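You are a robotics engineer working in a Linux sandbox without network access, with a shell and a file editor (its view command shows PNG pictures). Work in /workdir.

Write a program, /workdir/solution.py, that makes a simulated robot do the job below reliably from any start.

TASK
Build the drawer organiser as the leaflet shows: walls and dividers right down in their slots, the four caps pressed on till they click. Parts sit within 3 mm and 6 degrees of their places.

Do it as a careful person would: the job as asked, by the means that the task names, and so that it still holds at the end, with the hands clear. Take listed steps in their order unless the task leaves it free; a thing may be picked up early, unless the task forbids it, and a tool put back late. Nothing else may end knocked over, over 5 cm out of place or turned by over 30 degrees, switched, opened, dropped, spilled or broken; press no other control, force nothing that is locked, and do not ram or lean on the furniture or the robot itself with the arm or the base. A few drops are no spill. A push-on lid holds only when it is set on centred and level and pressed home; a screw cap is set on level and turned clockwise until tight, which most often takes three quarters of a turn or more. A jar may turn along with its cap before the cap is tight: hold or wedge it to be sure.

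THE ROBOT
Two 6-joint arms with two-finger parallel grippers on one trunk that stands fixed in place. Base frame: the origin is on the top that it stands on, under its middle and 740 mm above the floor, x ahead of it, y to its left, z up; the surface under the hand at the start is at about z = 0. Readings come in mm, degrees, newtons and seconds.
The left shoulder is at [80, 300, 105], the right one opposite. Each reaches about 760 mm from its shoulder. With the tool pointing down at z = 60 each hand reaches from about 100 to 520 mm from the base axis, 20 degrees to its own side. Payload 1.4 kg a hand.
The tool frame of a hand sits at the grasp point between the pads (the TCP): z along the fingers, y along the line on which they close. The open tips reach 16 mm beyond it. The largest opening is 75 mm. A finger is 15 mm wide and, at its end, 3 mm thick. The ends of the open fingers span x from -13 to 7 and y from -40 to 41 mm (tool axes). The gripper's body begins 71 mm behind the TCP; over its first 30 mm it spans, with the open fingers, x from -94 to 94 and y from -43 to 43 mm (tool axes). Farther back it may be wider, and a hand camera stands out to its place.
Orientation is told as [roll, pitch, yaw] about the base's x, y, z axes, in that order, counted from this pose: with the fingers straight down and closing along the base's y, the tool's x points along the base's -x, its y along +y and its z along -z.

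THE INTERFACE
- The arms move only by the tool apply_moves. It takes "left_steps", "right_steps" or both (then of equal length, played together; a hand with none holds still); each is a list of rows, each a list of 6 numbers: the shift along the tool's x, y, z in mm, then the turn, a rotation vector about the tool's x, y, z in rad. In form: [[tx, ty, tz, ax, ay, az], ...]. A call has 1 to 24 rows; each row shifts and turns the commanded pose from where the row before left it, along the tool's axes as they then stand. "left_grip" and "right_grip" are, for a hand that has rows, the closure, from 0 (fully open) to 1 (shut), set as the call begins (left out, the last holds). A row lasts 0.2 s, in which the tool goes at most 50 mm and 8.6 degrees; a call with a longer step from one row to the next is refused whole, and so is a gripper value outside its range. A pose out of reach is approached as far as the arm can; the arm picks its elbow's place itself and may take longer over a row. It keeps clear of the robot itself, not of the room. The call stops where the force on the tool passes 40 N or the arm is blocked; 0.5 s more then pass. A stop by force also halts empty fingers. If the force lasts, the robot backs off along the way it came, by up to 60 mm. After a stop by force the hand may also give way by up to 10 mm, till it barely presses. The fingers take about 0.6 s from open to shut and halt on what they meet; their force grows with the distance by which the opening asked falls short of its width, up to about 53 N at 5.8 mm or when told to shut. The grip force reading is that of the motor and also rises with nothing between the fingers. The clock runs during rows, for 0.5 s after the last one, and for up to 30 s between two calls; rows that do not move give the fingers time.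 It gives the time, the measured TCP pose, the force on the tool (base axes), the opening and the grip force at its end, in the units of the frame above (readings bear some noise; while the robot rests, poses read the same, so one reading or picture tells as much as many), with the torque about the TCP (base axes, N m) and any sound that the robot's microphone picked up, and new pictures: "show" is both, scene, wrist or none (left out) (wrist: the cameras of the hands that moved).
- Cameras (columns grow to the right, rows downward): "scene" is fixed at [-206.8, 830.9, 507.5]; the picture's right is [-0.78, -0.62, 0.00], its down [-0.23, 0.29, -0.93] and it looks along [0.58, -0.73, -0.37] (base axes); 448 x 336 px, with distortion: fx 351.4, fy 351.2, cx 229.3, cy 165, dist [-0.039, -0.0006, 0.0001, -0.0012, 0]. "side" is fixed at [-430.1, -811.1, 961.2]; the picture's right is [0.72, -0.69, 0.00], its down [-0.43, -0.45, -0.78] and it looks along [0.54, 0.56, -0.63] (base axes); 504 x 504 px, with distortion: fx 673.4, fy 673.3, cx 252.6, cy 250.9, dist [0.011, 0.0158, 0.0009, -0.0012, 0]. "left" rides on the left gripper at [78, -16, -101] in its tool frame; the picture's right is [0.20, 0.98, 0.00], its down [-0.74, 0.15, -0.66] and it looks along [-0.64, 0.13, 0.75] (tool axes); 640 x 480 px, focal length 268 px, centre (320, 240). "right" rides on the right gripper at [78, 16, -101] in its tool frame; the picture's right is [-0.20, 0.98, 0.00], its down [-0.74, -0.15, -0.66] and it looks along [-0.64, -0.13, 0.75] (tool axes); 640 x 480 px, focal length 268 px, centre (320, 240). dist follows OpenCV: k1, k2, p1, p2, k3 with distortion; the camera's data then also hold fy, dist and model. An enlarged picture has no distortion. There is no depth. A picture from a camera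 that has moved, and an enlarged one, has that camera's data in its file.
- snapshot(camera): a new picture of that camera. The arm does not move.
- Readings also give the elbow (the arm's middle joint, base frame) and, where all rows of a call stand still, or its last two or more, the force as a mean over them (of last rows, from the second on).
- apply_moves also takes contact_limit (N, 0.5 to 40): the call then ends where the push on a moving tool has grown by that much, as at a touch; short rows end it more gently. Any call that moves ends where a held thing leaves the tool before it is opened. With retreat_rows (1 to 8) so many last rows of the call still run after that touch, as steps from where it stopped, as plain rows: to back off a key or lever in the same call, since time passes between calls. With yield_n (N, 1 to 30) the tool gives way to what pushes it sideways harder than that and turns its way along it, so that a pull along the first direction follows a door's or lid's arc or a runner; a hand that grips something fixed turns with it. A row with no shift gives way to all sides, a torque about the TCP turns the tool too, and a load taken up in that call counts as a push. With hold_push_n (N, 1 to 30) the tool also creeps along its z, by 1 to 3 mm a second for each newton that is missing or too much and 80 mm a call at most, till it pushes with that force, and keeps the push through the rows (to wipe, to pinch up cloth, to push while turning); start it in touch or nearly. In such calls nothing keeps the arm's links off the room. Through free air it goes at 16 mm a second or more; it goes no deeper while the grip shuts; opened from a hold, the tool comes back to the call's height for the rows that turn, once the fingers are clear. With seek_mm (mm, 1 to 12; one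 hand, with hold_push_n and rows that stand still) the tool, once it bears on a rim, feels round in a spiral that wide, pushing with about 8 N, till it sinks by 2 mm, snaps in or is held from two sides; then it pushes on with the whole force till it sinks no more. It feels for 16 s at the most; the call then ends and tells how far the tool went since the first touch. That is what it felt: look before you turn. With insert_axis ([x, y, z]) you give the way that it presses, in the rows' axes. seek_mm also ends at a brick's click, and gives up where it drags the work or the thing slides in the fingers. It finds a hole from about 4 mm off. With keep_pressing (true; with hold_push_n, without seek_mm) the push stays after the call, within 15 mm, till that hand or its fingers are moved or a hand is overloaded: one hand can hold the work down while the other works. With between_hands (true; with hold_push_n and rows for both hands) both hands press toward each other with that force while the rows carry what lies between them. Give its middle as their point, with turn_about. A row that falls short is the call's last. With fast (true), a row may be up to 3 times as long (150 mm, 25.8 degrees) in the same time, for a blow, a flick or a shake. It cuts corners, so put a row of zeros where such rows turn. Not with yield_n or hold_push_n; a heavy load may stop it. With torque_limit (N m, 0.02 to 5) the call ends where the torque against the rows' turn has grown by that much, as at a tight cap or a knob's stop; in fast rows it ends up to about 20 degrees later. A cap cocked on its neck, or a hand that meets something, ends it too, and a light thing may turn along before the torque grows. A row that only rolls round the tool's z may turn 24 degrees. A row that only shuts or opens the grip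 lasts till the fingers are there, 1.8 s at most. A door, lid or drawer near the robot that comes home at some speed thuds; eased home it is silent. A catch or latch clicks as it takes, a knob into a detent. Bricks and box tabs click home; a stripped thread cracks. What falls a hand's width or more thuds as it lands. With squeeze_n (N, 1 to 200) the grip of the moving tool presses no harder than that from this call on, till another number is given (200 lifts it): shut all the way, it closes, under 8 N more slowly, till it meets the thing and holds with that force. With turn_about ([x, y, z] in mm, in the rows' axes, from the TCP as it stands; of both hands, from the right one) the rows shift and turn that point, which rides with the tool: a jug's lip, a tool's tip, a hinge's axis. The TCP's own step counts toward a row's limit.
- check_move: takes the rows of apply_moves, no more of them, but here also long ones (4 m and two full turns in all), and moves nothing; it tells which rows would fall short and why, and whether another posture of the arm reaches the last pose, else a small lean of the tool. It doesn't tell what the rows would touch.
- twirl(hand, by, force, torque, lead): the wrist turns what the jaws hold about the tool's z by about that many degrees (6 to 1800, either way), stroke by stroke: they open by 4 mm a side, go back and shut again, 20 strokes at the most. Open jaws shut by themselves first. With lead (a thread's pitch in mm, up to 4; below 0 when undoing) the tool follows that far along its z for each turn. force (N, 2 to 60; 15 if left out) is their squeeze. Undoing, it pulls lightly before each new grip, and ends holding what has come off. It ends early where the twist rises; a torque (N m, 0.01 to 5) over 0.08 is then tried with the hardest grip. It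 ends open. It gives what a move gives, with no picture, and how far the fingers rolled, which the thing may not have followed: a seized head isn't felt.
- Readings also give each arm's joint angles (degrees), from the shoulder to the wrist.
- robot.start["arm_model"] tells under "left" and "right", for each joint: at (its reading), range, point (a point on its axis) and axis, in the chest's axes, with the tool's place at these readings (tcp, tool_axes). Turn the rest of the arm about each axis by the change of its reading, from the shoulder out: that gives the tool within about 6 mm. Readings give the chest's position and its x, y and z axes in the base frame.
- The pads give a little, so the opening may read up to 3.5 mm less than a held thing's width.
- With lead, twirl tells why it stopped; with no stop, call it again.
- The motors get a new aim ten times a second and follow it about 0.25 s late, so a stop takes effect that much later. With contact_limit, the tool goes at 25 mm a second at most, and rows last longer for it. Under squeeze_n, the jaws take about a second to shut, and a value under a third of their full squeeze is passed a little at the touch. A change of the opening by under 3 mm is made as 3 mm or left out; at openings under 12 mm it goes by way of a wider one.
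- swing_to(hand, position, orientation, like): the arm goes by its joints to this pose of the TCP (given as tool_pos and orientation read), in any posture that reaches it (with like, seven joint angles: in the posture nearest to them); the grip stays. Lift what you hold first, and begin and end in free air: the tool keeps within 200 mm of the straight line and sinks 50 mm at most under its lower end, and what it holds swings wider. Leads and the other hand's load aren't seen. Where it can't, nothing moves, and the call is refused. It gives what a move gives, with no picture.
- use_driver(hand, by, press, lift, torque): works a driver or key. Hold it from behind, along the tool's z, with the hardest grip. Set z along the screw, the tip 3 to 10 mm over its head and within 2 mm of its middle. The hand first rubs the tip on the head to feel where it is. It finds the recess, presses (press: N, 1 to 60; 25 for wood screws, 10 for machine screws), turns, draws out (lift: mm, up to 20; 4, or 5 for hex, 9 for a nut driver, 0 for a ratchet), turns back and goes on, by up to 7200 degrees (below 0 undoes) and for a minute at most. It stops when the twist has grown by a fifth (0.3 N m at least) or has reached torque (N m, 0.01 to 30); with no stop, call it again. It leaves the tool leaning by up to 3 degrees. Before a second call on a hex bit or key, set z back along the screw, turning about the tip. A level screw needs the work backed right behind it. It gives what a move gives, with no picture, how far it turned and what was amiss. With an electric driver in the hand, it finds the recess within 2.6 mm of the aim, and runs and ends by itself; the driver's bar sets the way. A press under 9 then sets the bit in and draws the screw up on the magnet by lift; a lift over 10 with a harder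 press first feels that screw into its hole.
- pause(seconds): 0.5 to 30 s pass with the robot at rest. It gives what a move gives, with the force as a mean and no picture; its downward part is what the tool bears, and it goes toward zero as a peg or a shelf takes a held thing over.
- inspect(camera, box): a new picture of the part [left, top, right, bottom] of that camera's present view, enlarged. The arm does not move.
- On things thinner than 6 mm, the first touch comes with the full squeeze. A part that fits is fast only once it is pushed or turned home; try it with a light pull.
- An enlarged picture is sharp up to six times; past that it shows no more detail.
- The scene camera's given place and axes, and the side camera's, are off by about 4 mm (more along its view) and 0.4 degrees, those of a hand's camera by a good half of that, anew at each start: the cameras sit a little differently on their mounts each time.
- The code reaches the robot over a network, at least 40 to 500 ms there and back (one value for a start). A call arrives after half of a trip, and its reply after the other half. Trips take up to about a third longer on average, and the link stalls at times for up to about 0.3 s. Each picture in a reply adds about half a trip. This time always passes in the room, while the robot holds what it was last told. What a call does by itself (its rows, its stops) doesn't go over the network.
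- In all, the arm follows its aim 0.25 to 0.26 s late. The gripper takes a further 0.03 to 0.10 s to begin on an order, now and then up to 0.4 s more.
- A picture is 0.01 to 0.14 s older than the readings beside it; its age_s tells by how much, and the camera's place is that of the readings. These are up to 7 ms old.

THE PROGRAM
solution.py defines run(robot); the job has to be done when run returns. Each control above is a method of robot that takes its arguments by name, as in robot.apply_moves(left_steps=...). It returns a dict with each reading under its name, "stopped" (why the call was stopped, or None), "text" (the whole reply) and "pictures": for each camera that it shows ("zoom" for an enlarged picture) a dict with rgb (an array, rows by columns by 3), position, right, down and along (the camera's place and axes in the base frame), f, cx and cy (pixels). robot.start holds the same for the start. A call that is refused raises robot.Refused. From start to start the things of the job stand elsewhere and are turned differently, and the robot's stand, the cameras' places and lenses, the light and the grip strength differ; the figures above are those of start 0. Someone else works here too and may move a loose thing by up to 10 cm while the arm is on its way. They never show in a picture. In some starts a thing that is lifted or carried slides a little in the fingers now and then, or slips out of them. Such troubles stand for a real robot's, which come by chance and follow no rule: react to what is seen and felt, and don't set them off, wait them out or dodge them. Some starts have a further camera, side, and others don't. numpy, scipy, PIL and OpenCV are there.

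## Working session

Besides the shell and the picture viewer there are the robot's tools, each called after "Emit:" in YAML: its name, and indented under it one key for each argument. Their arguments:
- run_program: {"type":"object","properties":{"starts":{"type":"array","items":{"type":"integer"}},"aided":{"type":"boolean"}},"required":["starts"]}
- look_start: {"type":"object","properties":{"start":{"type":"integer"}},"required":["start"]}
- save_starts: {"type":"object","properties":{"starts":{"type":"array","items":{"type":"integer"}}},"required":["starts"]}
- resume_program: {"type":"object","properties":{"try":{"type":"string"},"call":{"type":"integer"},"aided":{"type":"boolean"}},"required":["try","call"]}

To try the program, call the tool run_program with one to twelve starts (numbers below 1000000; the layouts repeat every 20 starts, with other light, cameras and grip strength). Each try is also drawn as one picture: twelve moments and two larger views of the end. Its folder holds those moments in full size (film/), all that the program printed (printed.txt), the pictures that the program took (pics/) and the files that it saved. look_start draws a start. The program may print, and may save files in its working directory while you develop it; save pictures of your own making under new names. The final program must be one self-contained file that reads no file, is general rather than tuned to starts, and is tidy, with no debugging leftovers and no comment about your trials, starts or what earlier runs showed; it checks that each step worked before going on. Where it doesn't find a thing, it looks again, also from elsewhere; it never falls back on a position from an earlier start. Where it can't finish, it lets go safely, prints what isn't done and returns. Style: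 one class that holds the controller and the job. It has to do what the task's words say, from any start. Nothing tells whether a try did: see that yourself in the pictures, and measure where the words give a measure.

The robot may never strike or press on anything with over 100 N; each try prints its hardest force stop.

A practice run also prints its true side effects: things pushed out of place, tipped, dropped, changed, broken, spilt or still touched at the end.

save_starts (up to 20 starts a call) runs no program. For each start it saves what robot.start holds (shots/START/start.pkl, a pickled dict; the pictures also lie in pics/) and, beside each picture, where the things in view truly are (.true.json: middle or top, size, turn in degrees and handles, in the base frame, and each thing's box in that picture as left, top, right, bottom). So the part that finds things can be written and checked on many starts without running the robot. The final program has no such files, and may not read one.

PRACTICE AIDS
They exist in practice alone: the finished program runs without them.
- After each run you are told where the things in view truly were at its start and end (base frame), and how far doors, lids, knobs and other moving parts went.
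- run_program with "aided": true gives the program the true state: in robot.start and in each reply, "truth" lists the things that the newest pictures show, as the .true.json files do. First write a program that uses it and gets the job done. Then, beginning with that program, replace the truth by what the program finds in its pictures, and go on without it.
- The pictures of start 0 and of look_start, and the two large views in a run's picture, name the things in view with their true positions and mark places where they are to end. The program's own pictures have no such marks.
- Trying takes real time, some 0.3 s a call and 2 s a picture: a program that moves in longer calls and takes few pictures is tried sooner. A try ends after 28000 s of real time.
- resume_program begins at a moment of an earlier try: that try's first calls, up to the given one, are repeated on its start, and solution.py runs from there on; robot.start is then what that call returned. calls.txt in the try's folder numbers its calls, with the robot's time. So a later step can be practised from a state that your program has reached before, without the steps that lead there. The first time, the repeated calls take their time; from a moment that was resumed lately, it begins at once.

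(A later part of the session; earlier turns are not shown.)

Emit:
run_program:
  starts: [200,201,202,203,204,205,206,207,208,209]

```text
start 200: the program ran to its end; ended at 1754 s after 830 calls; force stops 0; side effects: none; picture: runs/039_start200/film.png
truly, at the start (base frame, mm): organiser bottom middle [310.0, -68.0, 6.0], turned -1.0 degrees; corner post middle [377.0, 328.0, 41.0], turned -166.0 degrees; corner post middle [435.0, 96.0, 32.0], turned 102.0 degrees; corner post middle [405.0, 224.0, 41.0], turned -90.0 degrees; corner post middle [375.0, 130.0, 41.0], turned -27.0 degrees; long organiser wall middle [248.0, 255.0, 37.0], turned -90.0 degrees; short organiser wall middle [353.0, -248.0, 37.0], turned -11.0 degrees; long organiser wall middle [294.0, 255.0, 37.0], turned -90.0 degrees; short organiser wall middle [344.0, -295.0, 37.0], turned -11.0 degrees; long divider middle [340.0, 255.0, 37.0], turned -90.0 degrees; cross divider middle [335.0, -342.0, 37.0], turned -11.0 degrees; cross divider middle [326.0, -389.0, 37.0], turned -11.0 degrees; cross divider middle [317.0, -436.0, 37.0], turned -11.0 degrees; post cap middle [438.0, 359.0, 18.0], turned 39.0 degrees; post cap middle [470.0, 286.0, 19.0], turned -90.0 degrees; post cap middle [470.0, 224.0, 19.0], turned -90.0 degrees
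truly, at the end (base frame, mm): organiser bottom middle [310.0, -68.0, 6.0], turned -1.0 degrees; corner post middle [432.0, -157.0, 35.0], turned 89.0 degrees; corner post middle [434.0, 19.0, 35.0], turned 179.0 degrees; corner post middle [188.0, 22.0, 35.0], turned -91.0 degrees; corner post middle [186.0, -153.0, 35.0], turned -1.0 degrees; long organiser wall middle [311.0, 21.0, 40.0], turned -1.0 degrees; short organiser wall middle [433.0, -69.0, 40.0], turned 89.0 degrees; long organiser wall middle [309.0, -156.0, 40.0], turned -1.0 degrees; short organiser wall middle [187.0, -65.0, 40.0], turned 89.0 degrees; long divider middle [310.0, -68.0, 40.0], turned -1.0 degrees; cross divider middle [356.0, -68.0, 40.0], turned 89.0 degrees; cross divider middle [294.0, -68.0, 40.0], turned 89.0 degrees; cross divider middle [240.0, -67.0, 40.0], turned 89.0 degrees; post cap middle [434.0, 19.0, 68.0], turned -1.0 degrees; post cap middle [432.0, -157.0, 68.0], turned -1.0 degrees; post cap middle [188.0, 22.0, 68.0], turned -1.0 degrees
The organiser is built.

start 201: the program ran to its end; ended at 1436 s after 746 calls; force stops 0; side effects: none; picture: runs/039_start201/film.png
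truly, at the start (base frame, mm): organiser bottom middle [351.0, 23.0, 6.0], turned -177.0 degrees; corner post middle [405.0, 448.0, 41.0], turned -90.0 degrees; corner post middle [390.0, 201.0, 32.0], turned -43.0 degrees; corner post middle [405.0, 324.0, 41.0], turned -90.0 degrees; corner post middle [405.0, 262.0, 41.0], turned -90.0 degrees; long organiser wall middle [248.0, 355.0, 37.0], turned -90.0 degrees; short organiser wall middle [335.0, -160.0, 37.0], turned 0.0 degrees; long organiser wall middle [294.0, 355.0, 37.0], turned -90.0 degrees; short organiser wall middle [335.0, -208.0, 37.0], turned 0.0 degrees; long divider middle [340.0, 355.0, 37.0], turned -90.0 degrees; cross divider middle [335.0, -256.0, 37.0], turned 0.0 degrees; cross divider middle [334.0, -304.0, 37.0], turned 0.0 degrees; cross divider middle [334.0, -352.0, 37.0], turned 0.0 degrees; post cap middle [496.0, 455.0, 18.0], turned -170.0 degrees; post cap middle [431.0, 376.0, 18.0], turned 86.0 degrees; post cap middle [470.0, 324.0, 19.0], turned -90.0 degrees
truly, at the end (base frame, mm): organiser bottom middle [351.0, 23.0, 6.0], turned -177.0 degrees; corner post middle [224.0, 104.0, 35.0], turned -87.0 degrees; corner post middle [469.0, 118.0, 35.0], turned -177.0 degrees; corner post middle [234.0, -72.0, 35.0], turned 3.0 degrees; corner post middle [479.0, -58.0, 35.0], turned 93.0 degrees; long organiser wall middle [356.0, -65.0, 40.0], turned -177.0 degrees; short organiser wall middle [474.0, 31.0, 40.0], turned -87.0 degrees; long organiser wall middle [346.0, 111.0, 40.0], turned -177.0 degrees; short organiser wall middle [228.0, 16.0, 40.0], turned 93.0 degrees; long divider middle [351.0, 24.0, 40.0], turned -177.0 degrees; cross divider middle [421.0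, 28.0, 40.0], turned 93.0 degrees; cross divider middle [367.0, 25.0, 40.0], turned 93.0 degrees; cross divider middle [305.0, 21.0, 40.0], turned 93.0 degrees; post cap middle [479.0, -58.0, 68.0], turned -177.0 degrees; post cap middle [469.0, 118.0, 68.0], turned 94.0 degrees; post cap middle [234.0, -72.0, 68.0], turned -177.0 degrees
The organiser is built.

start 202: the program ran to its end; ended at 2050 s after 937 calls; force stops 1, the hardest at 49 N; side effects: none; picture: runs/039_start202/film.png
truly, at the start (base frame, mm): organiser bottom middle [325.0, 47.0, 6.0], turned 91.0 degrees; corner post middle [405.0, 448.0, 41.0], turned -90.0 degrees; corner post middle [470.0, 234.0, 41.0], turned -148.0 degrees; corner post middle [369.0, 308.0, 38.0], turned -5.0 degrees; corner post middle [384.0, 166.0, 24.0], turned 30.0 degrees; long organiser wall middle [248.0, 355.0, 37.0], turned -90.0 degrees; short organiser wall middle [283.0, -167.0, 37.0], turned 4.0 degrees; long organiser wall middle [294.0, 355.0, 37.0], turned -90.0 degrees; short organiser wall middle [286.0, -214.0, 37.0], turned 4.0 degrees; long divider middle [338.0, 355.0, 37.0], turned -90.0 degrees; cross divider middle [289.0, -262.0, 37.0], turned 4.0 degrees; cross divider middle [293.0, -310.0, 37.0], turned 4.0 degrees; cross divider middle [296.0, -358.0, 37.0], turned 4.0 degrees; post cap middle [470.0, 448.0, 19.0], turned -90.0 degrees; post cap middle [446.0, 361.0, 17.0], turned 33.0 degrees; post cap middle [494.0, 306.0, 17.0], turned 55.0 degrees
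truly, at the end (base frame, mm): organiser bottom middle [325.0, 47.0, 6.0], turned 91.0 degrees; corner post middle [240.0, -77.0, 35.0], turned 1.0 degrees; corner post middle [411.0, 172.0, 35.0], turned -179.0 degrees; corner post middle [234.0, 168.0, 35.0], turned -89.0 degrees; corner post middle [416.0, -74.0, 35.0], turned 91.0 degrees; long organiser wall middle [413.0, 50.0, 40.0], turned 91.0 degrees; short organiser wall middle [328.0, -76.0, 40.0], turned 1.0 degrees; long organiser wall middle [237.0, 46.0, 40.0], turned 91.0 degrees; short organiser wall middle [322.0, 171.0, 40.0], turned 1.0 degrees; long divider middle [325.0, 48.0, 40.0], turned 91.0 degrees; cross divider middle [325.0, 32.0, 40.0], turned 1.0 degrees; cross divider middle [326.0, -22.0, 40.0], turned 1.0 degrees; cross divider middle [324.0, 94.0, 40.0], turned 1.0 degrees; post cap middle [234.0, 168.0, 68.0], turned 1.0 degrees; post cap middle [411.0, 172.0, 68.0], turned 91.0 degrees; post cap middle [240.0, -77.0, 68.0], turned 91.0 degrees
The organiser is built.

start 203: the program ran to its end; ended at 1405 s after 713 calls; force stops 0; side effects: none; picture: runs/039_start203/film.png
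truly, at the start (base frame, mm): organiser bottom middle [360.0, -50.0, 6.0], turned -90.0 degrees; corner post middle [398.0, 350.0, 41.0], turned -93.0 degrees; corner post middle [524.0, 85.0, 32.0], turned -73.0 degrees; corner post middle [392.0, 226.0, 41.0], turned -93.0 degrees; corner post middle [389.0, 164.0, 41.0], turned -93.0 degrees; long organiser wall middle [237.0, 265.0, 37.0], turned -93.0 degrees; short organiser wall middle [322.0, -244.0, 37.0], turned -7.0 degrees; long organiser wall middle [283.0, 263.0, 37.0], turned -93.0 degrees; short organiser wall middle [316.0, -292.0, 37.0], turned -7.0 degrees; long divider middle [329.0, 260.0, 37.0], turned -93.0 degrees; cross divider middle [310.0, -339.0, 37.0], turned -7.0 degrees; cross divider middle [304.0, -387.0, 37.0], turned -7.0 degrees; cross divider middle [298.0, -435.0, 37.0], turned -7.0 degrees; post cap middle [463.0, 347.0, 19.0], turned -93.0 degrees; post cap middle [434.0, 277.0, 18.0], turned -80.0 degrees; post cap middle [481.0, 227.0, 17.0], turned 2.0 degrees
truly, at the end (base frame, mm): organiser bottom middle [360.0, -50.0, 6.0], turned -90.0 degrees; corner post middle [448.0, -173.0, 35.0], turned 90.0 degrees; corner post middle [448.0, 73.0, 35.0], turned -180.0 degrees; corner post middle [272.0, -173.0, 35.0], turned 0.0 degrees; corner post middle [272.0, 73.0, 35.0], turned -90.0 degrees; long organiser wall middle [448.0, -50.0, 40.0], turned -90.0 degrees; short organiser wall middle [360.0, 73.0, 40.0], turned 0.0 degrees; long organiser wall middle [272.0, -50.0, 40.0], turned -90.0 degrees; short organiser wall middle [361.0, -173.0, 40.0], turned 0.0 degrees; long divider middle [360.0, -51.0, 40.0], turned -90.0 degrees; cross divider middle [360.0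, 19.0, 40.0], turned 0.0 degrees; cross divider middle [360.0, -35.0, 40.0], turned 0.0 degrees; cross divider middle [360.0, -96.0, 40.0], turned 0.0 degrees; post cap middle [272.0, 73.0, 68.0], turned 0.0 degrees; post cap middle [448.0, 73.0, 68.0], turned -90.0 degrees; post cap middle [272.0, -173.0, 68.0], turned 0.0 degrees
The organiser is built.

start 204: the program ran to its end; ended at 1995 s after 896 calls; force stops 0; side effects: none; picture: runs/039_start204/film.png
truly, at the start (base frame, mm): organiser bottom middle [371.0, -158.0, 6.0], turned -1.0 degrees; corner post middle [355.0, 248.0, 41.0], turned -90.0 degrees; corner post middle [355.0, 186.0, 41.0], turned -90.0 degrees; corner post middle [393.0, 7.0, 18.0], turned 29.0 degrees; corner post middle [319.0, 56.0, 37.0], turned 90.0 degrees; long organiser wall middle [198.0, 155.0, 37.0], turned -90.0 degrees; short organiser wall middle [239.0, -365.0, 37.0], turned 5.0 degrees; long organiser wall middle [244.0, 155.0, 37.0], turned -90.0 degrees; short organiser wall middle [243.0, -412.0, 37.0], turned 5.0 degrees; long divider middle [288.0, 155.0, 37.0], turned -90.0 degrees; cross divider middle [247.0, -460.0, 37.0], turned 5.0 degrees; cross divider middle [250.0, -508.0, 37.0], turned 5.0 degrees; cross divider middle [254.0, -556.0, 37.0], turned 5.0 degrees; post cap middle [451.0, 240.0, 18.0], turned 85.0 degrees; post cap middle [420.0, 186.0, 19.0], turned -90.0 degrees; post cap middle [383.0, 136.0, 18.0], turned 122.0 degrees
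truly, at the end (base frame, mm): organiser bottom middle [371.0, -158.0, 6.0], turned -1.0 degrees; corner post middle [492.0, -249.0, 35.0], turned 89.0 degrees; corner post middle [496.0, -72.0, 35.0], turned 179.0 degrees; corner post middle [250.0, -67.0, 35.0], turned -91.0 degrees; corner post middle [246.0, -243.0, 35.0], turned -1.0 degrees; long organiser wall middle [373.0, -69.0, 40.0], turned 179.0 degrees; short organiser wall middle [494.0, -160.0, 40.0], turned -91.0 degrees; long organiser wall middle [368.0, -246.0, 40.0], turned 179.0 degrees; short organiser wall middle [248.0, -155.0, 40.0], turned 89.0 degrees; long divider middle [370.0, -158.0, 40.0], turned 179.0 degrees; cross divider middle [440.0, -159.0, 40.0], turned -91.0 degrees; cross divider middle [387.0, -158.0, 40.0], turned 89.0 degrees; cross divider middle [324.0, -157.0, 40.0], turned 89.0 degrees; post cap middle [492.0, -249.0, 68.0], turned -2.0 degrees; post cap middle [250.0, -67.0, 68.0], turned 179.0 degrees; post cap middle [496.0, -72.0, 68.0], turned 89.0 degrees
The organiser is built.

start 205: the program ran to its end; ended at 1708 s after 881 calls; force stops 0; side effects: none; picture: runs/039_start205/film.png
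truly, at the start (base frame, mm): organiser bottom middle [393.0, 20.0, 6.0], turned -176.0 degrees; corner post middle [405.0, 448.0, 41.0], turned -90.0 degrees; corner post middle [405.0, 386.0, 41.0], turned -90.0 degrees; corner post middle [443.0, 232.0, 41.0], turned 159.0 degrees; corner post middle [438.0, 280.0, 41.0], turned -21.0 degrees; long organiser wall middle [248.0, 355.0, 37.0], turned -90.0 degrees; short organiser wall middle [341.0, -155.0, 37.0], turned 4.0 degrees; long organiser wall middle [294.0, 355.0, 37.0], turned -90.0 degrees; short organiser wall middle [344.0, -203.0, 37.0], turned 4.0 degrees; long divider middle [340.0, 355.0, 37.0], turned -90.0 degrees; cross divider middle [347.0, -251.0, 37.0], turned 4.0 degrees; cross divider middle [351.0, -298.0, 37.0], turned 4.0 degrees; cross divider middle [354.0, -346.0, 37.0], turned 4.0 degrees; post cap middle [470.0, 448.0, 19.0], turned -90.0 degrees; post cap middle [501.0, 386.0, 18.0], turned 59.0 degrees; post cap middle [527.0, 277.0, 15.0], turned 97.0 degrees
truly, at the end (base frame, mm): organiser bottom middle [393.0, 20.0, 6.0], turned -176.0 degrees; corner post middle [264.0, 98.0, 35.0], turned -86.0 degrees; corner post middle [277.0, -78.0, 35.0], turned 4.0 degrees; corner post middle [523.0, -59.0, 35.0], turned 94.0 degrees; corner post middle [510.0, 116.0, 35.0], turned -176.0 degrees; long organiser wall middle [401.0, -69.0, 40.0], turned -176.0 degrees; short organiser wall middle [516.0, 28.0, 40.0], turned -86.0 degrees; long organiser wall middle [387.0, 107.0, 40.0], turned -176.0 degrees; short organiser wall middle [271.0, 10.0, 40.0], turned 94.0 degrees; long divider middle [394.0, 19.0, 40.0], turned -176.0 degrees; cross divider middle [464.0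, 24.0, 40.0], turned 94.0 degrees; cross divider middle [410.0, 20.0, 40.0], turned 94.0 degrees; cross divider middle [348.0, 15.0, 40.0], turned 94.0 degrees; post cap middle [277.0, -78.0, 68.0], turned -176.0 degrees; post cap middle [510.0, 116.0, 68.0], turned 94.0 degrees; post cap middle [264.0, 98.0, 68.0], turned 4.0 degrees
The organiser is built.

start 206: the program ran to its end; ended at 1929 s after 976 calls; force stops 0; side effects: none; picture: runs/039_start206/film.png
truly, at the start (base frame, mm): organiser bottom middle [355.0, -167.0, 6.0], turned 3.0 degrees; corner post middle [405.0, 248.0, 41.0], turned -90.0 degrees; corner post middle [405.0, 186.0, 41.0], turned -90.0 degrees; corner post middle [365.0, 93.0, 21.0], turned 18.0 degrees; corner post middle [455.0, -7.0, 12.0], turned 60.0 degrees; long organiser wall middle [248.0, 155.0, 37.0], turned -90.0 degrees; short organiser wall middle [282.0, -345.0, 37.0], turned 10.0 degrees; long organiser wall middle [294.0, 155.0, 37.0], turned -90.0 degrees; short organiser wall middle [290.0, -392.0, 37.0], turned 10.0 degrees; long divider middle [340.0, 155.0, 37.0], turned -90.0 degrees; cross divider middle [298.0, -440.0, 37.0], turned 10.0 degrees; cross divider middle [307.0, -487.0, 37.0], turned 10.0 degrees; cross divider middle [315.0, -534.0, 37.0], turned 10.0 degrees; post cap middle [470.0, 248.0, 19.0], turned -90.0 degrees; post cap middle [433.0, 146.0, 17.0], turned -8.0 degrees; post cap middle [470.0, 124.0, 19.0], turned -90.0 degrees
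truly, at the end (base frame, mm): organiser bottom middle [355.0, -167.0, 6.0], turned 3.0 degrees; corner post middle [483.0, -249.0, 35.0], turned 93.0 degrees; corner post middle [474.0, -73.0, 35.0], turned -177.0 degrees; corner post middle [228.0, -85.0, 35.0], turned -87.0 degrees; corner post middle [237.0, -261.0, 35.0], turned 3.0 degrees; long organiser wall middle [351.0, -79.0, 40.0], turned -177.0 degrees; short organiser wall middle [478.0, -161.0, 40.0], turned 93.0 degrees; long organiser wall middle [360.0, -255.0, 40.0], turned -177.0 degrees; short organiser wall middle [232.0, -173.0, 40.0], turned 93.0 degrees; long divider middle [356.0, -167.0, 40.0], turned -177.0 degrees; cross divider middle [426.0, -163.0, 40.0], turned 93.0 degrees; cross divider middle [371.0, -166.0, 40.0], turned 93.0 degrees; cross divider middle [310.0, -169.0, 40.0], turned 93.0 degrees; post cap middle [483.0, -249.0, 68.0], turned 3.0 degrees; post cap middle [474.0, -73.0, 68.0], turned 2.0 degrees; post cap middle [237.0, -261.0, 68.0], turned -177.0 degrees
The organiser is built.

start 207: the program ran to its end; ended at 1629 s after 819 calls; force stops 0; side effects: none; picture: runs/039_start207/film.png
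truly, at the start (base frame, mm): organiser bottom middle [440.0, 56.0, 6.0], turned 89.0 degrees; corner post middle [405.0, 448.0, 41.0], turned -90.0 degrees; corner post middle [405.0, 386.0, 41.0], turned -90.0 degrees; corner post middle [405.0, 324.0, 41.0], turned -90.0 degrees; corner post middle [405.0, 262.0, 41.0], turned -90.0 degrees; long organiser wall middle [248.0, 355.0, 37.0], turned -90.0 degrees; short organiser wall middle [333.0, -158.0, 37.0], turned 12.0 degrees; long organiser wall middle [294.0, 355.0, 37.0], turned -90.0 degrees; short organiser wall middle [343.0, -205.0, 37.0], turned 12.0 degrees; long divider middle [340.0, 355.0, 37.0], turned -90.0 degrees; cross divider middle [352.0, -252.0, 37.0], turned 12.0 degrees; cross divider middle [362.0, -299.0, 37.0], turned 12.0 degrees; cross divider middle [372.0, -346.0, 37.0], turned 12.0 degrees; post cap middle [451.0, 465.0, 18.0], turned 60.0 degrees; post cap middle [500.0, 370.0, 18.0], turned -62.0 degrees; post cap middle [470.0, 324.0, 19.0], turned -90.0 degrees
truly, at the end (base frame, mm): organiser bottom middle [440.0, 56.0, 6.0], turned 89.0 degrees; corner post middle [354.0, 180.0, 35.0], turned -91.0 degrees; corner post middle [530.0, 177.0, 35.0], turned 180.0 degrees; corner post middle [526.0, -69.0, 35.0], turned 88.0 degrees; corner post middle [350.0, -65.0, 35.0], turned -1.0 degrees; long organiser wall middle [352.0, 58.0, 40.0], turned 89.0 degrees; short organiser wall middle [437.0, -67.0, 40.0], turned -1.0 degrees; long organiser wall middle [528.0, 54.0, 40.0], turned 89.0 degrees; short organiser wall middle [442.0, 179.0, 40.0], turned -1.0 degrees; long divider middle [439.0, 56.0, 40.0], turned 89.0 degrees; cross divider middle [438.0, -14.0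, 40.0], turned -1.0 degrees; cross divider middle [439.0, 40.0, 40.0], turned -1.0 degrees; cross divider middle [440.0, 102.0, 40.0], turned -1.0 degrees; post cap middle [354.0, 180.0, 68.0], turned 179.0 degrees; post cap middle [530.0, 177.0, 68.0], turned -90.0 degrees; post cap middle [350.0, -65.0, 68.0], turned 89.0 degrees
The organiser is built.

start 208: the program ran to its end; ended at 2226 s after 1082 calls; force stops 0; side effects: none; picture: runs/039_start208/film.png
truly, at the start (base frame, mm): organiser bottom middle [374.0, -148.0, 6.0], turned -172.0 degrees; corner post middle [405.0, 298.0, 41.0], turned -90.0 degrees; corner post middle [535.0, 49.0, 32.0], turned 177.0 degrees; corner post middle [372.0, 183.0, 41.0], turned 11.0 degrees; corner post middle [377.0, 127.0, 41.0], turned 93.0 degrees; long organiser wall middle [248.0, 205.0, 37.0], turned -90.0 degrees; short organiser wall middle [294.0, -315.0, 37.0], turned -4.0 degrees; long organiser wall middle [294.0, 205.0, 37.0], turned -90.0 degrees; short organiser wall middle [291.0, -363.0, 37.0], turned -4.0 degrees; long divider middle [340.0, 205.0, 37.0], turned -90.0 degrees; cross divider middle [288.0, -410.0, 37.0], turned -4.0 degrees; cross divider middle [285.0, -458.0, 37.0], turned -4.0 degrees; cross divider middle [282.0, -506.0, 37.0], turned -4.0 degrees; post cap middle [502.0, 299.0, 18.0], turned 73.0 degrees; post cap middle [431.0, 241.0, 17.0], turned 69.0 degrees; post cap middle [470.0, 174.0, 19.0], turned -90.0 degrees
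truly, at the end (base frame, mm): organiser bottom middle [374.0, -148.0, 6.0], turned -171.0 degrees; corner post middle [265.0, -254.0, 35.0], turned 8.0 degrees; corner post middle [483.0, -43.0, 35.0], turned -171.0 degrees; corner post middle [239.0, -80.0, 35.0], turned -82.0 degrees; corner post middle [509.0, -217.0, 35.0], turned 99.0 degrees; long organiser wall middle [361.0, -61.0, 40.0], turned -171.0 degrees; short organiser wall middle [496.0, -131.0, 40.0], turned -81.0 degrees; long organiser wall middle [387.0, -235.0, 40.0], turned -171.0 degrees; short organiser wall middle [252.0, -167.0, 40.0], turned 99.0 degrees; long divider middle [374.0, -149.0, 40.0], turned -171.0 degrees; cross divider middle [443.0, -138.0, 40.0], turned 99.0 degrees; cross divider middle [390.0, -146.0, 40.0], turned 98.0 degrees; cross divider middle [329.0, -156.0, 40.0], turned 99.0 degrees; post cap middle [483.0, -43.0, 68.0], turned 8.0 degrees; post cap middle [265.0, -254.0, 68.0], turned 8.0 degrees; post cap middle [509.0, -217.0, 68.0], turned 9.0 degrees
The organiser is built.

start 209: the program ran to its end; ended at 1539 s after 754 calls; force stops 0; side effects: none; picture: runs/039_start209/film.png
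truly, at the start (base frame, mm): organiser bottom middle [325.0, -61.0, 6.0], turned -92.0 degrees; corner post middle [372.0, 363.0, 41.0], turned 8.0 degrees; corner post middle [405.0, 286.0, 41.0], turned -90.0 degrees; corner post middle [405.0, 224.0, 41.0], turned -90.0 degrees; corner post middle [462.0, 67.0, 12.0], turned 39.0 degrees; long organiser wall middle [248.0, 255.0, 37.0], turned -90.0 degrees; short organiser wall middle [338.0, -267.0, 37.0], turned -6.0 degrees; long organiser wall middle [294.0, 255.0, 37.0], turned -90.0 degrees; short organiser wall middle [332.0, -315.0, 37.0], turned -6.0 degrees; long divider middle [340.0, 255.0, 37.0], turned -90.0 degrees; cross divider middle [327.0, -363.0, 37.0], turned -6.0 degrees; cross divider middle [322.0, -411.0, 37.0], turned -6.0 degrees; cross divider middle [317.0, -458.0, 37.0], turned -6.0 degrees; post cap middle [470.0, 348.0, 19.0], turned -90.0 degrees; post cap middle [470.0, 286.0, 19.0], turned -90.0 degrees; post cap middle [470.0, 224.0, 19.0], turned -90.0 degrees
truly, at the end (base frame, mm): organiser bottom middle [325.0, -61.0, 6.0], turned -92.0 degrees; corner post middle [417.0, 59.0, 35.0], turned 179.0 degrees; corner post middle [408.0, -187.0, 35.0], turned 88.0 degrees; corner post middle [232.0, -181.0, 35.0], turned -2.0 degrees; corner post middle [241.0, 66.0, 35.0], turned -92.0 degrees; long organiser wall middle [413.0, -64.0, 40.0], turned -92.0 degrees; short organiser wall middle [329.0, 62.0, 40.0], turned -2.0 degrees; long organiser wall middle [236.0, -57.0, 40.0], turned -92.0 degrees; short organiser wall middle [320.0, -184.0, 40.0], turned -2.0 degrees; long divider middle [324.0, -60.0, 40.0], turned -92.0 degrees; cross divider middle [324.0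, -45.0, 40.0], turned -2.0 degrees; cross divider middle [327.0, 9.0, 40.0], turned -2.0 degrees; cross divider middle [322.0, -106.0, 40.0], turned -2.0 degrees; post cap middle [417.0, 59.0, 68.0], turned 179.0 degrees; post cap middle [241.0, 66.0, 68.0], turned -2.0 degrees; post cap middle [232.0, -181.0, 68.0], turned -92.0 degrees
The organiser is built.
```

```bash
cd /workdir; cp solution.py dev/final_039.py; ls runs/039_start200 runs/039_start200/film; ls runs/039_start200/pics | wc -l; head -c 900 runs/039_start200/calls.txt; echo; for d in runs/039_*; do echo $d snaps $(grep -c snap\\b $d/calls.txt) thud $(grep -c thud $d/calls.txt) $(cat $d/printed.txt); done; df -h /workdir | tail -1
```

```text
runs/039_start200:
calls.txt
film
film.png
pics
printed.txt
solution.py

runs/039_start200/film:
00_0s.png
01_46s.png
02_115s.png
03_174s.png
04_259s.png
05_417s.png
06_579s.png
07_892s.png
08_1046s.png
09_1228s.png
10_1520s.png
11_1754s.png
364
1 4.3 s apply_moves
2 9.8 s apply_moves
3 11.3 s apply_moves
4 13.2 s apply_moves
5 13.4 s snapshot
6 16.8 s apply_moves
7 17.0 s snapshot
8 22.6 s apply_moves
9 22.8 s snapshot
10 28.6 s apply_moves
11 28.8 s snapshot
12 32.8 s apply_moves
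13 33.0 s snapshot
14 38.6 s apply_moves
15 40.0 s apply_moves
16 40.1 s snapshot
17 46.0 s apply_moves
18 49.3 s apply_moves
19 49.5 s snapshot
20 55.3 s apply_moves
21 59.2 s apply_moves
22 59.4 s snapshot
23 65.1 s apply_moves
24 69.8 s apply_moves
25 70.0 s snapshot
26 75.7 s apply_moves
27 80.2 s apply_moves
28 80.3 s snapshot
29 86.0 s apply_moves
30 91.0 s apply_moves
31 91.2 s snapshot
32 96.9 s apply_moves
33 101.4 s apply_moves
34 101.6 s snapshot
35 107.2 s apply_moves
36 109.7 s apply_moves
37 114.9 s apply_moves
38 115.1 s snapshot
39 118.2 s apply_moves
40 118.5 s snapshot
41 124.0 s apply_moves
42 124.2 s snapshot
43 130.1 s apply_moves
runs/039_start200 snaps 0 thud 0 The organiser is built.
runs/039_start201 snaps 0 thud 0 The organiser is built.
runs/039_start202 snaps 0 thud 0 The organiser is built.
runs/039_start203 snaps 0 thud 0 The organiser is built.
runs/039_start204 snaps 0 thud 0 The organiser is built.
runs/039_start205 snaps 0 thud 0 The organiser is built.
runs/039_start206 snaps 0 thud 0 The organiser is built.
runs/039_start207 snaps 0 thud 0 The organiser is built.
runs/039_start208 snaps 0 thud 0 The organiser is built.
runs/039_start209 snaps 0 thud 0 The organiser is built.
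/dev/vda        252G  7.9G   74G  10% /
```

View /workdir/runs/039_start202/film.png

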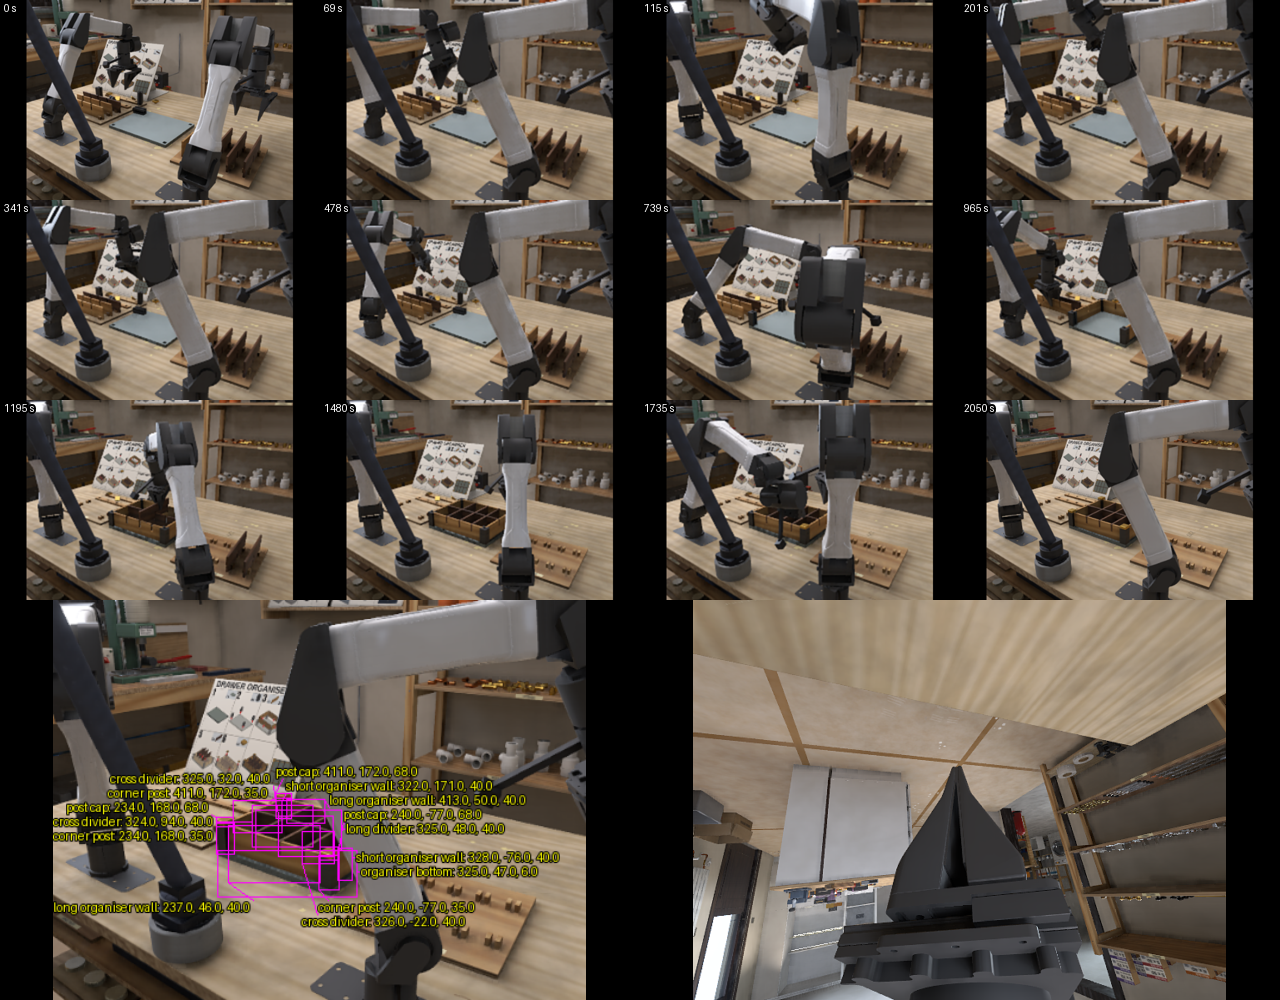

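```bash
cd /workdir; ls runs/039_start200/pics | tail -6; cat > dev/last.py <<'EOF'
import sys,glob,cv2,numpy as np,os
tiles=[]
for d in sorted(glob.glob('/workdir/runs/%s*'%sys.argv[1]))[int(sys.argv[2]):int(sys.argv[3])]:
    ps=sorted([p for p in glob.glob(d+'/pics/*.png') if 'zoom' not in p],key=lambda p:int(os.path.basename(p).split('_')[0]))[-2:]
    for p in ps:
        im=cv2.imread(p); im=np.uint8(255*(im/255.)**.75)[0:330,80:560]; im=np.ascontiguousarray(im); cv2.putText(im,d[-3:]+' '+os.path.basename(p),(5,18),0,.55,(0,255,255),1); tiles.append(im)
while len(tiles)%4: tiles.append(0*tiles[0])
cv2.imwrite('/workdir/dev/m.png',np.vstack([np.hstack(tiles[i:i+4]) for i in range(0,len(tiles),4)]))
EOF
python3 dev/last.py 039 0 6; cp dev/m.png dev/m2.png; python3 dev/last.py 039 6 10
```

```text
882_zoom.json
882_zoom.png
887_right.json
887_right.png
888_zoom.json
888_zoom.png
```

View /workdir/dev/m2.png

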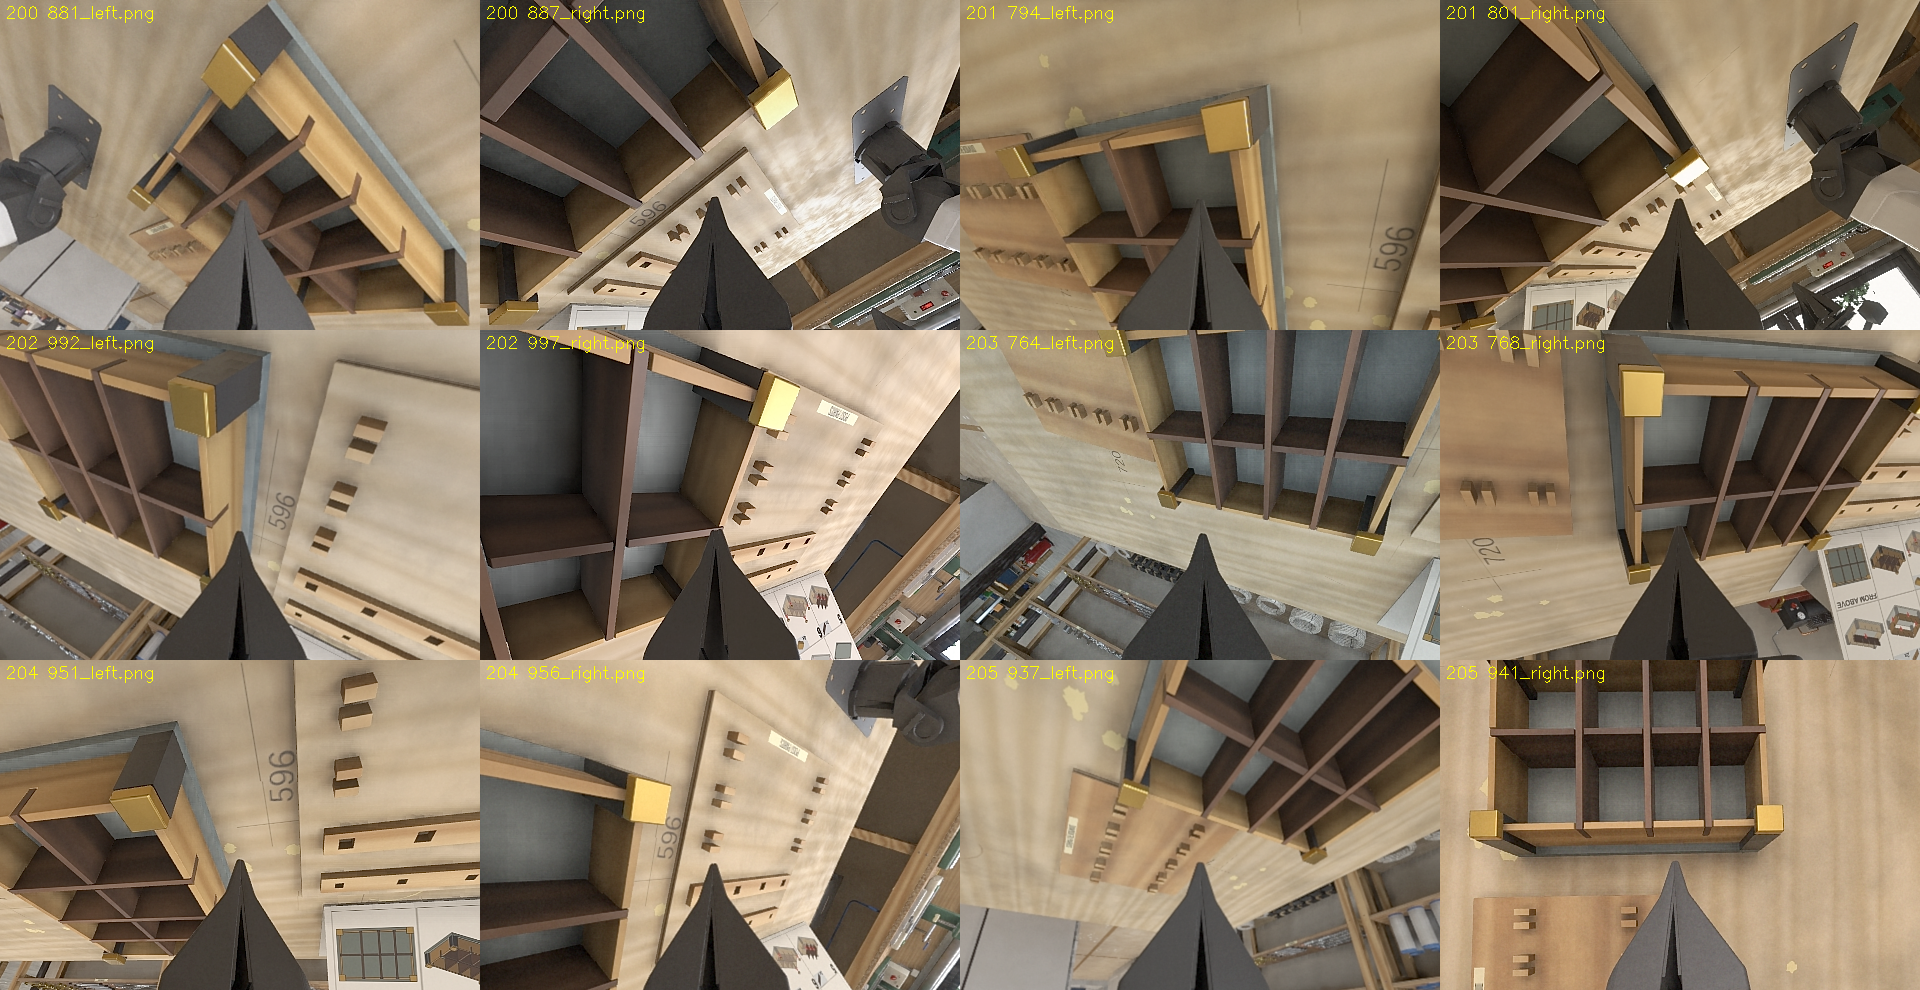

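View /workdir/dev/m.png

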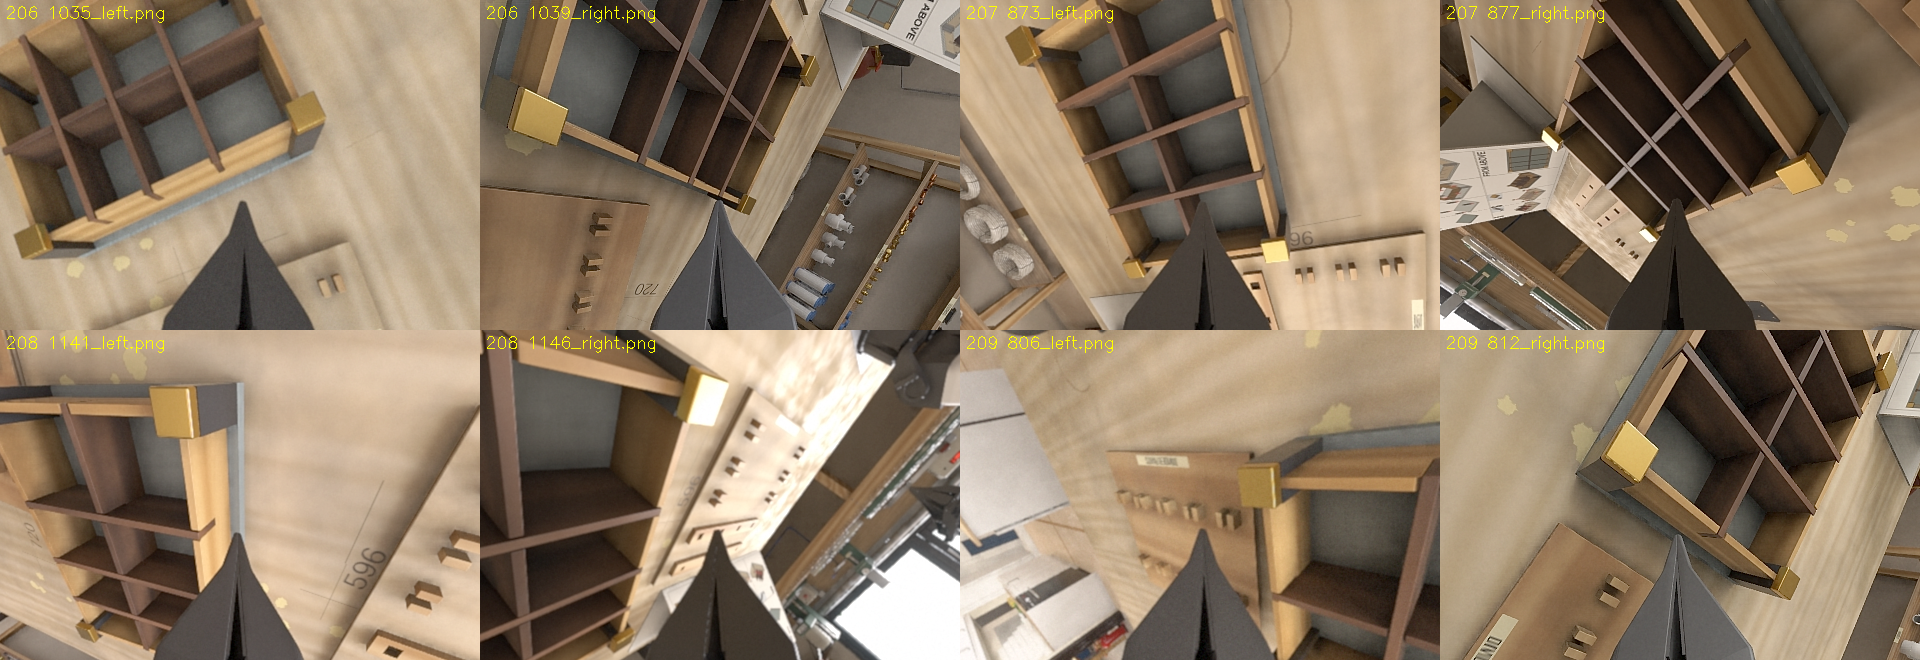

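```bash
cd /workdir; python3 - <<'EOF'
import glob,cv2,numpy as np
t=[]
for d in sorted(glob.glob('runs/039_*')):
    im=cv2.imread(sorted(glob.glob(d+'/film/*.png'))[-1]); print(d,im.shape)
    h,w=im.shape[:2]; c=cv2.resize(im[int(h*.33):int(h*.9),int(w*.25):int(w*.85)],(480,342),interpolation=cv2.INTER_CUBIC); cv2.putText(c,d[-3:],(5,18),0,.6,(0,255,255),2); t.append(c)
while len(t)%4: t.append(0*t[0])
cv2.imwrite('dev/m.png',np.vstack([np.hstack(t[i:i+4]) for i in range(0,len(t),4)]))
im=cv2.imread('runs/039_start204/film.png'); cv2.imwrite('dev/m2.png',cv2.resize(im[600:,:640],None,fx=2.4,fy=2.4,interpolation=cv2.INTER_CUBIC))
EOF
```

```text
runs/039_start200 (400, 640, 3)
runs/039_start201 (400, 640, 3)
runs/039_start202 (400, 640, 3)
runs/039_start203 (400, 640, 3)
runs/039_start204 (400, 640, 3)
runs/039_start205 (400, 640, 3)
runs/039_start206 (400, 640, 3)
runs/039_start207 (400, 640, 3)
runs/039_start208 (400, 640, 3)
runs/039_start209 (400, 640, 3)
```

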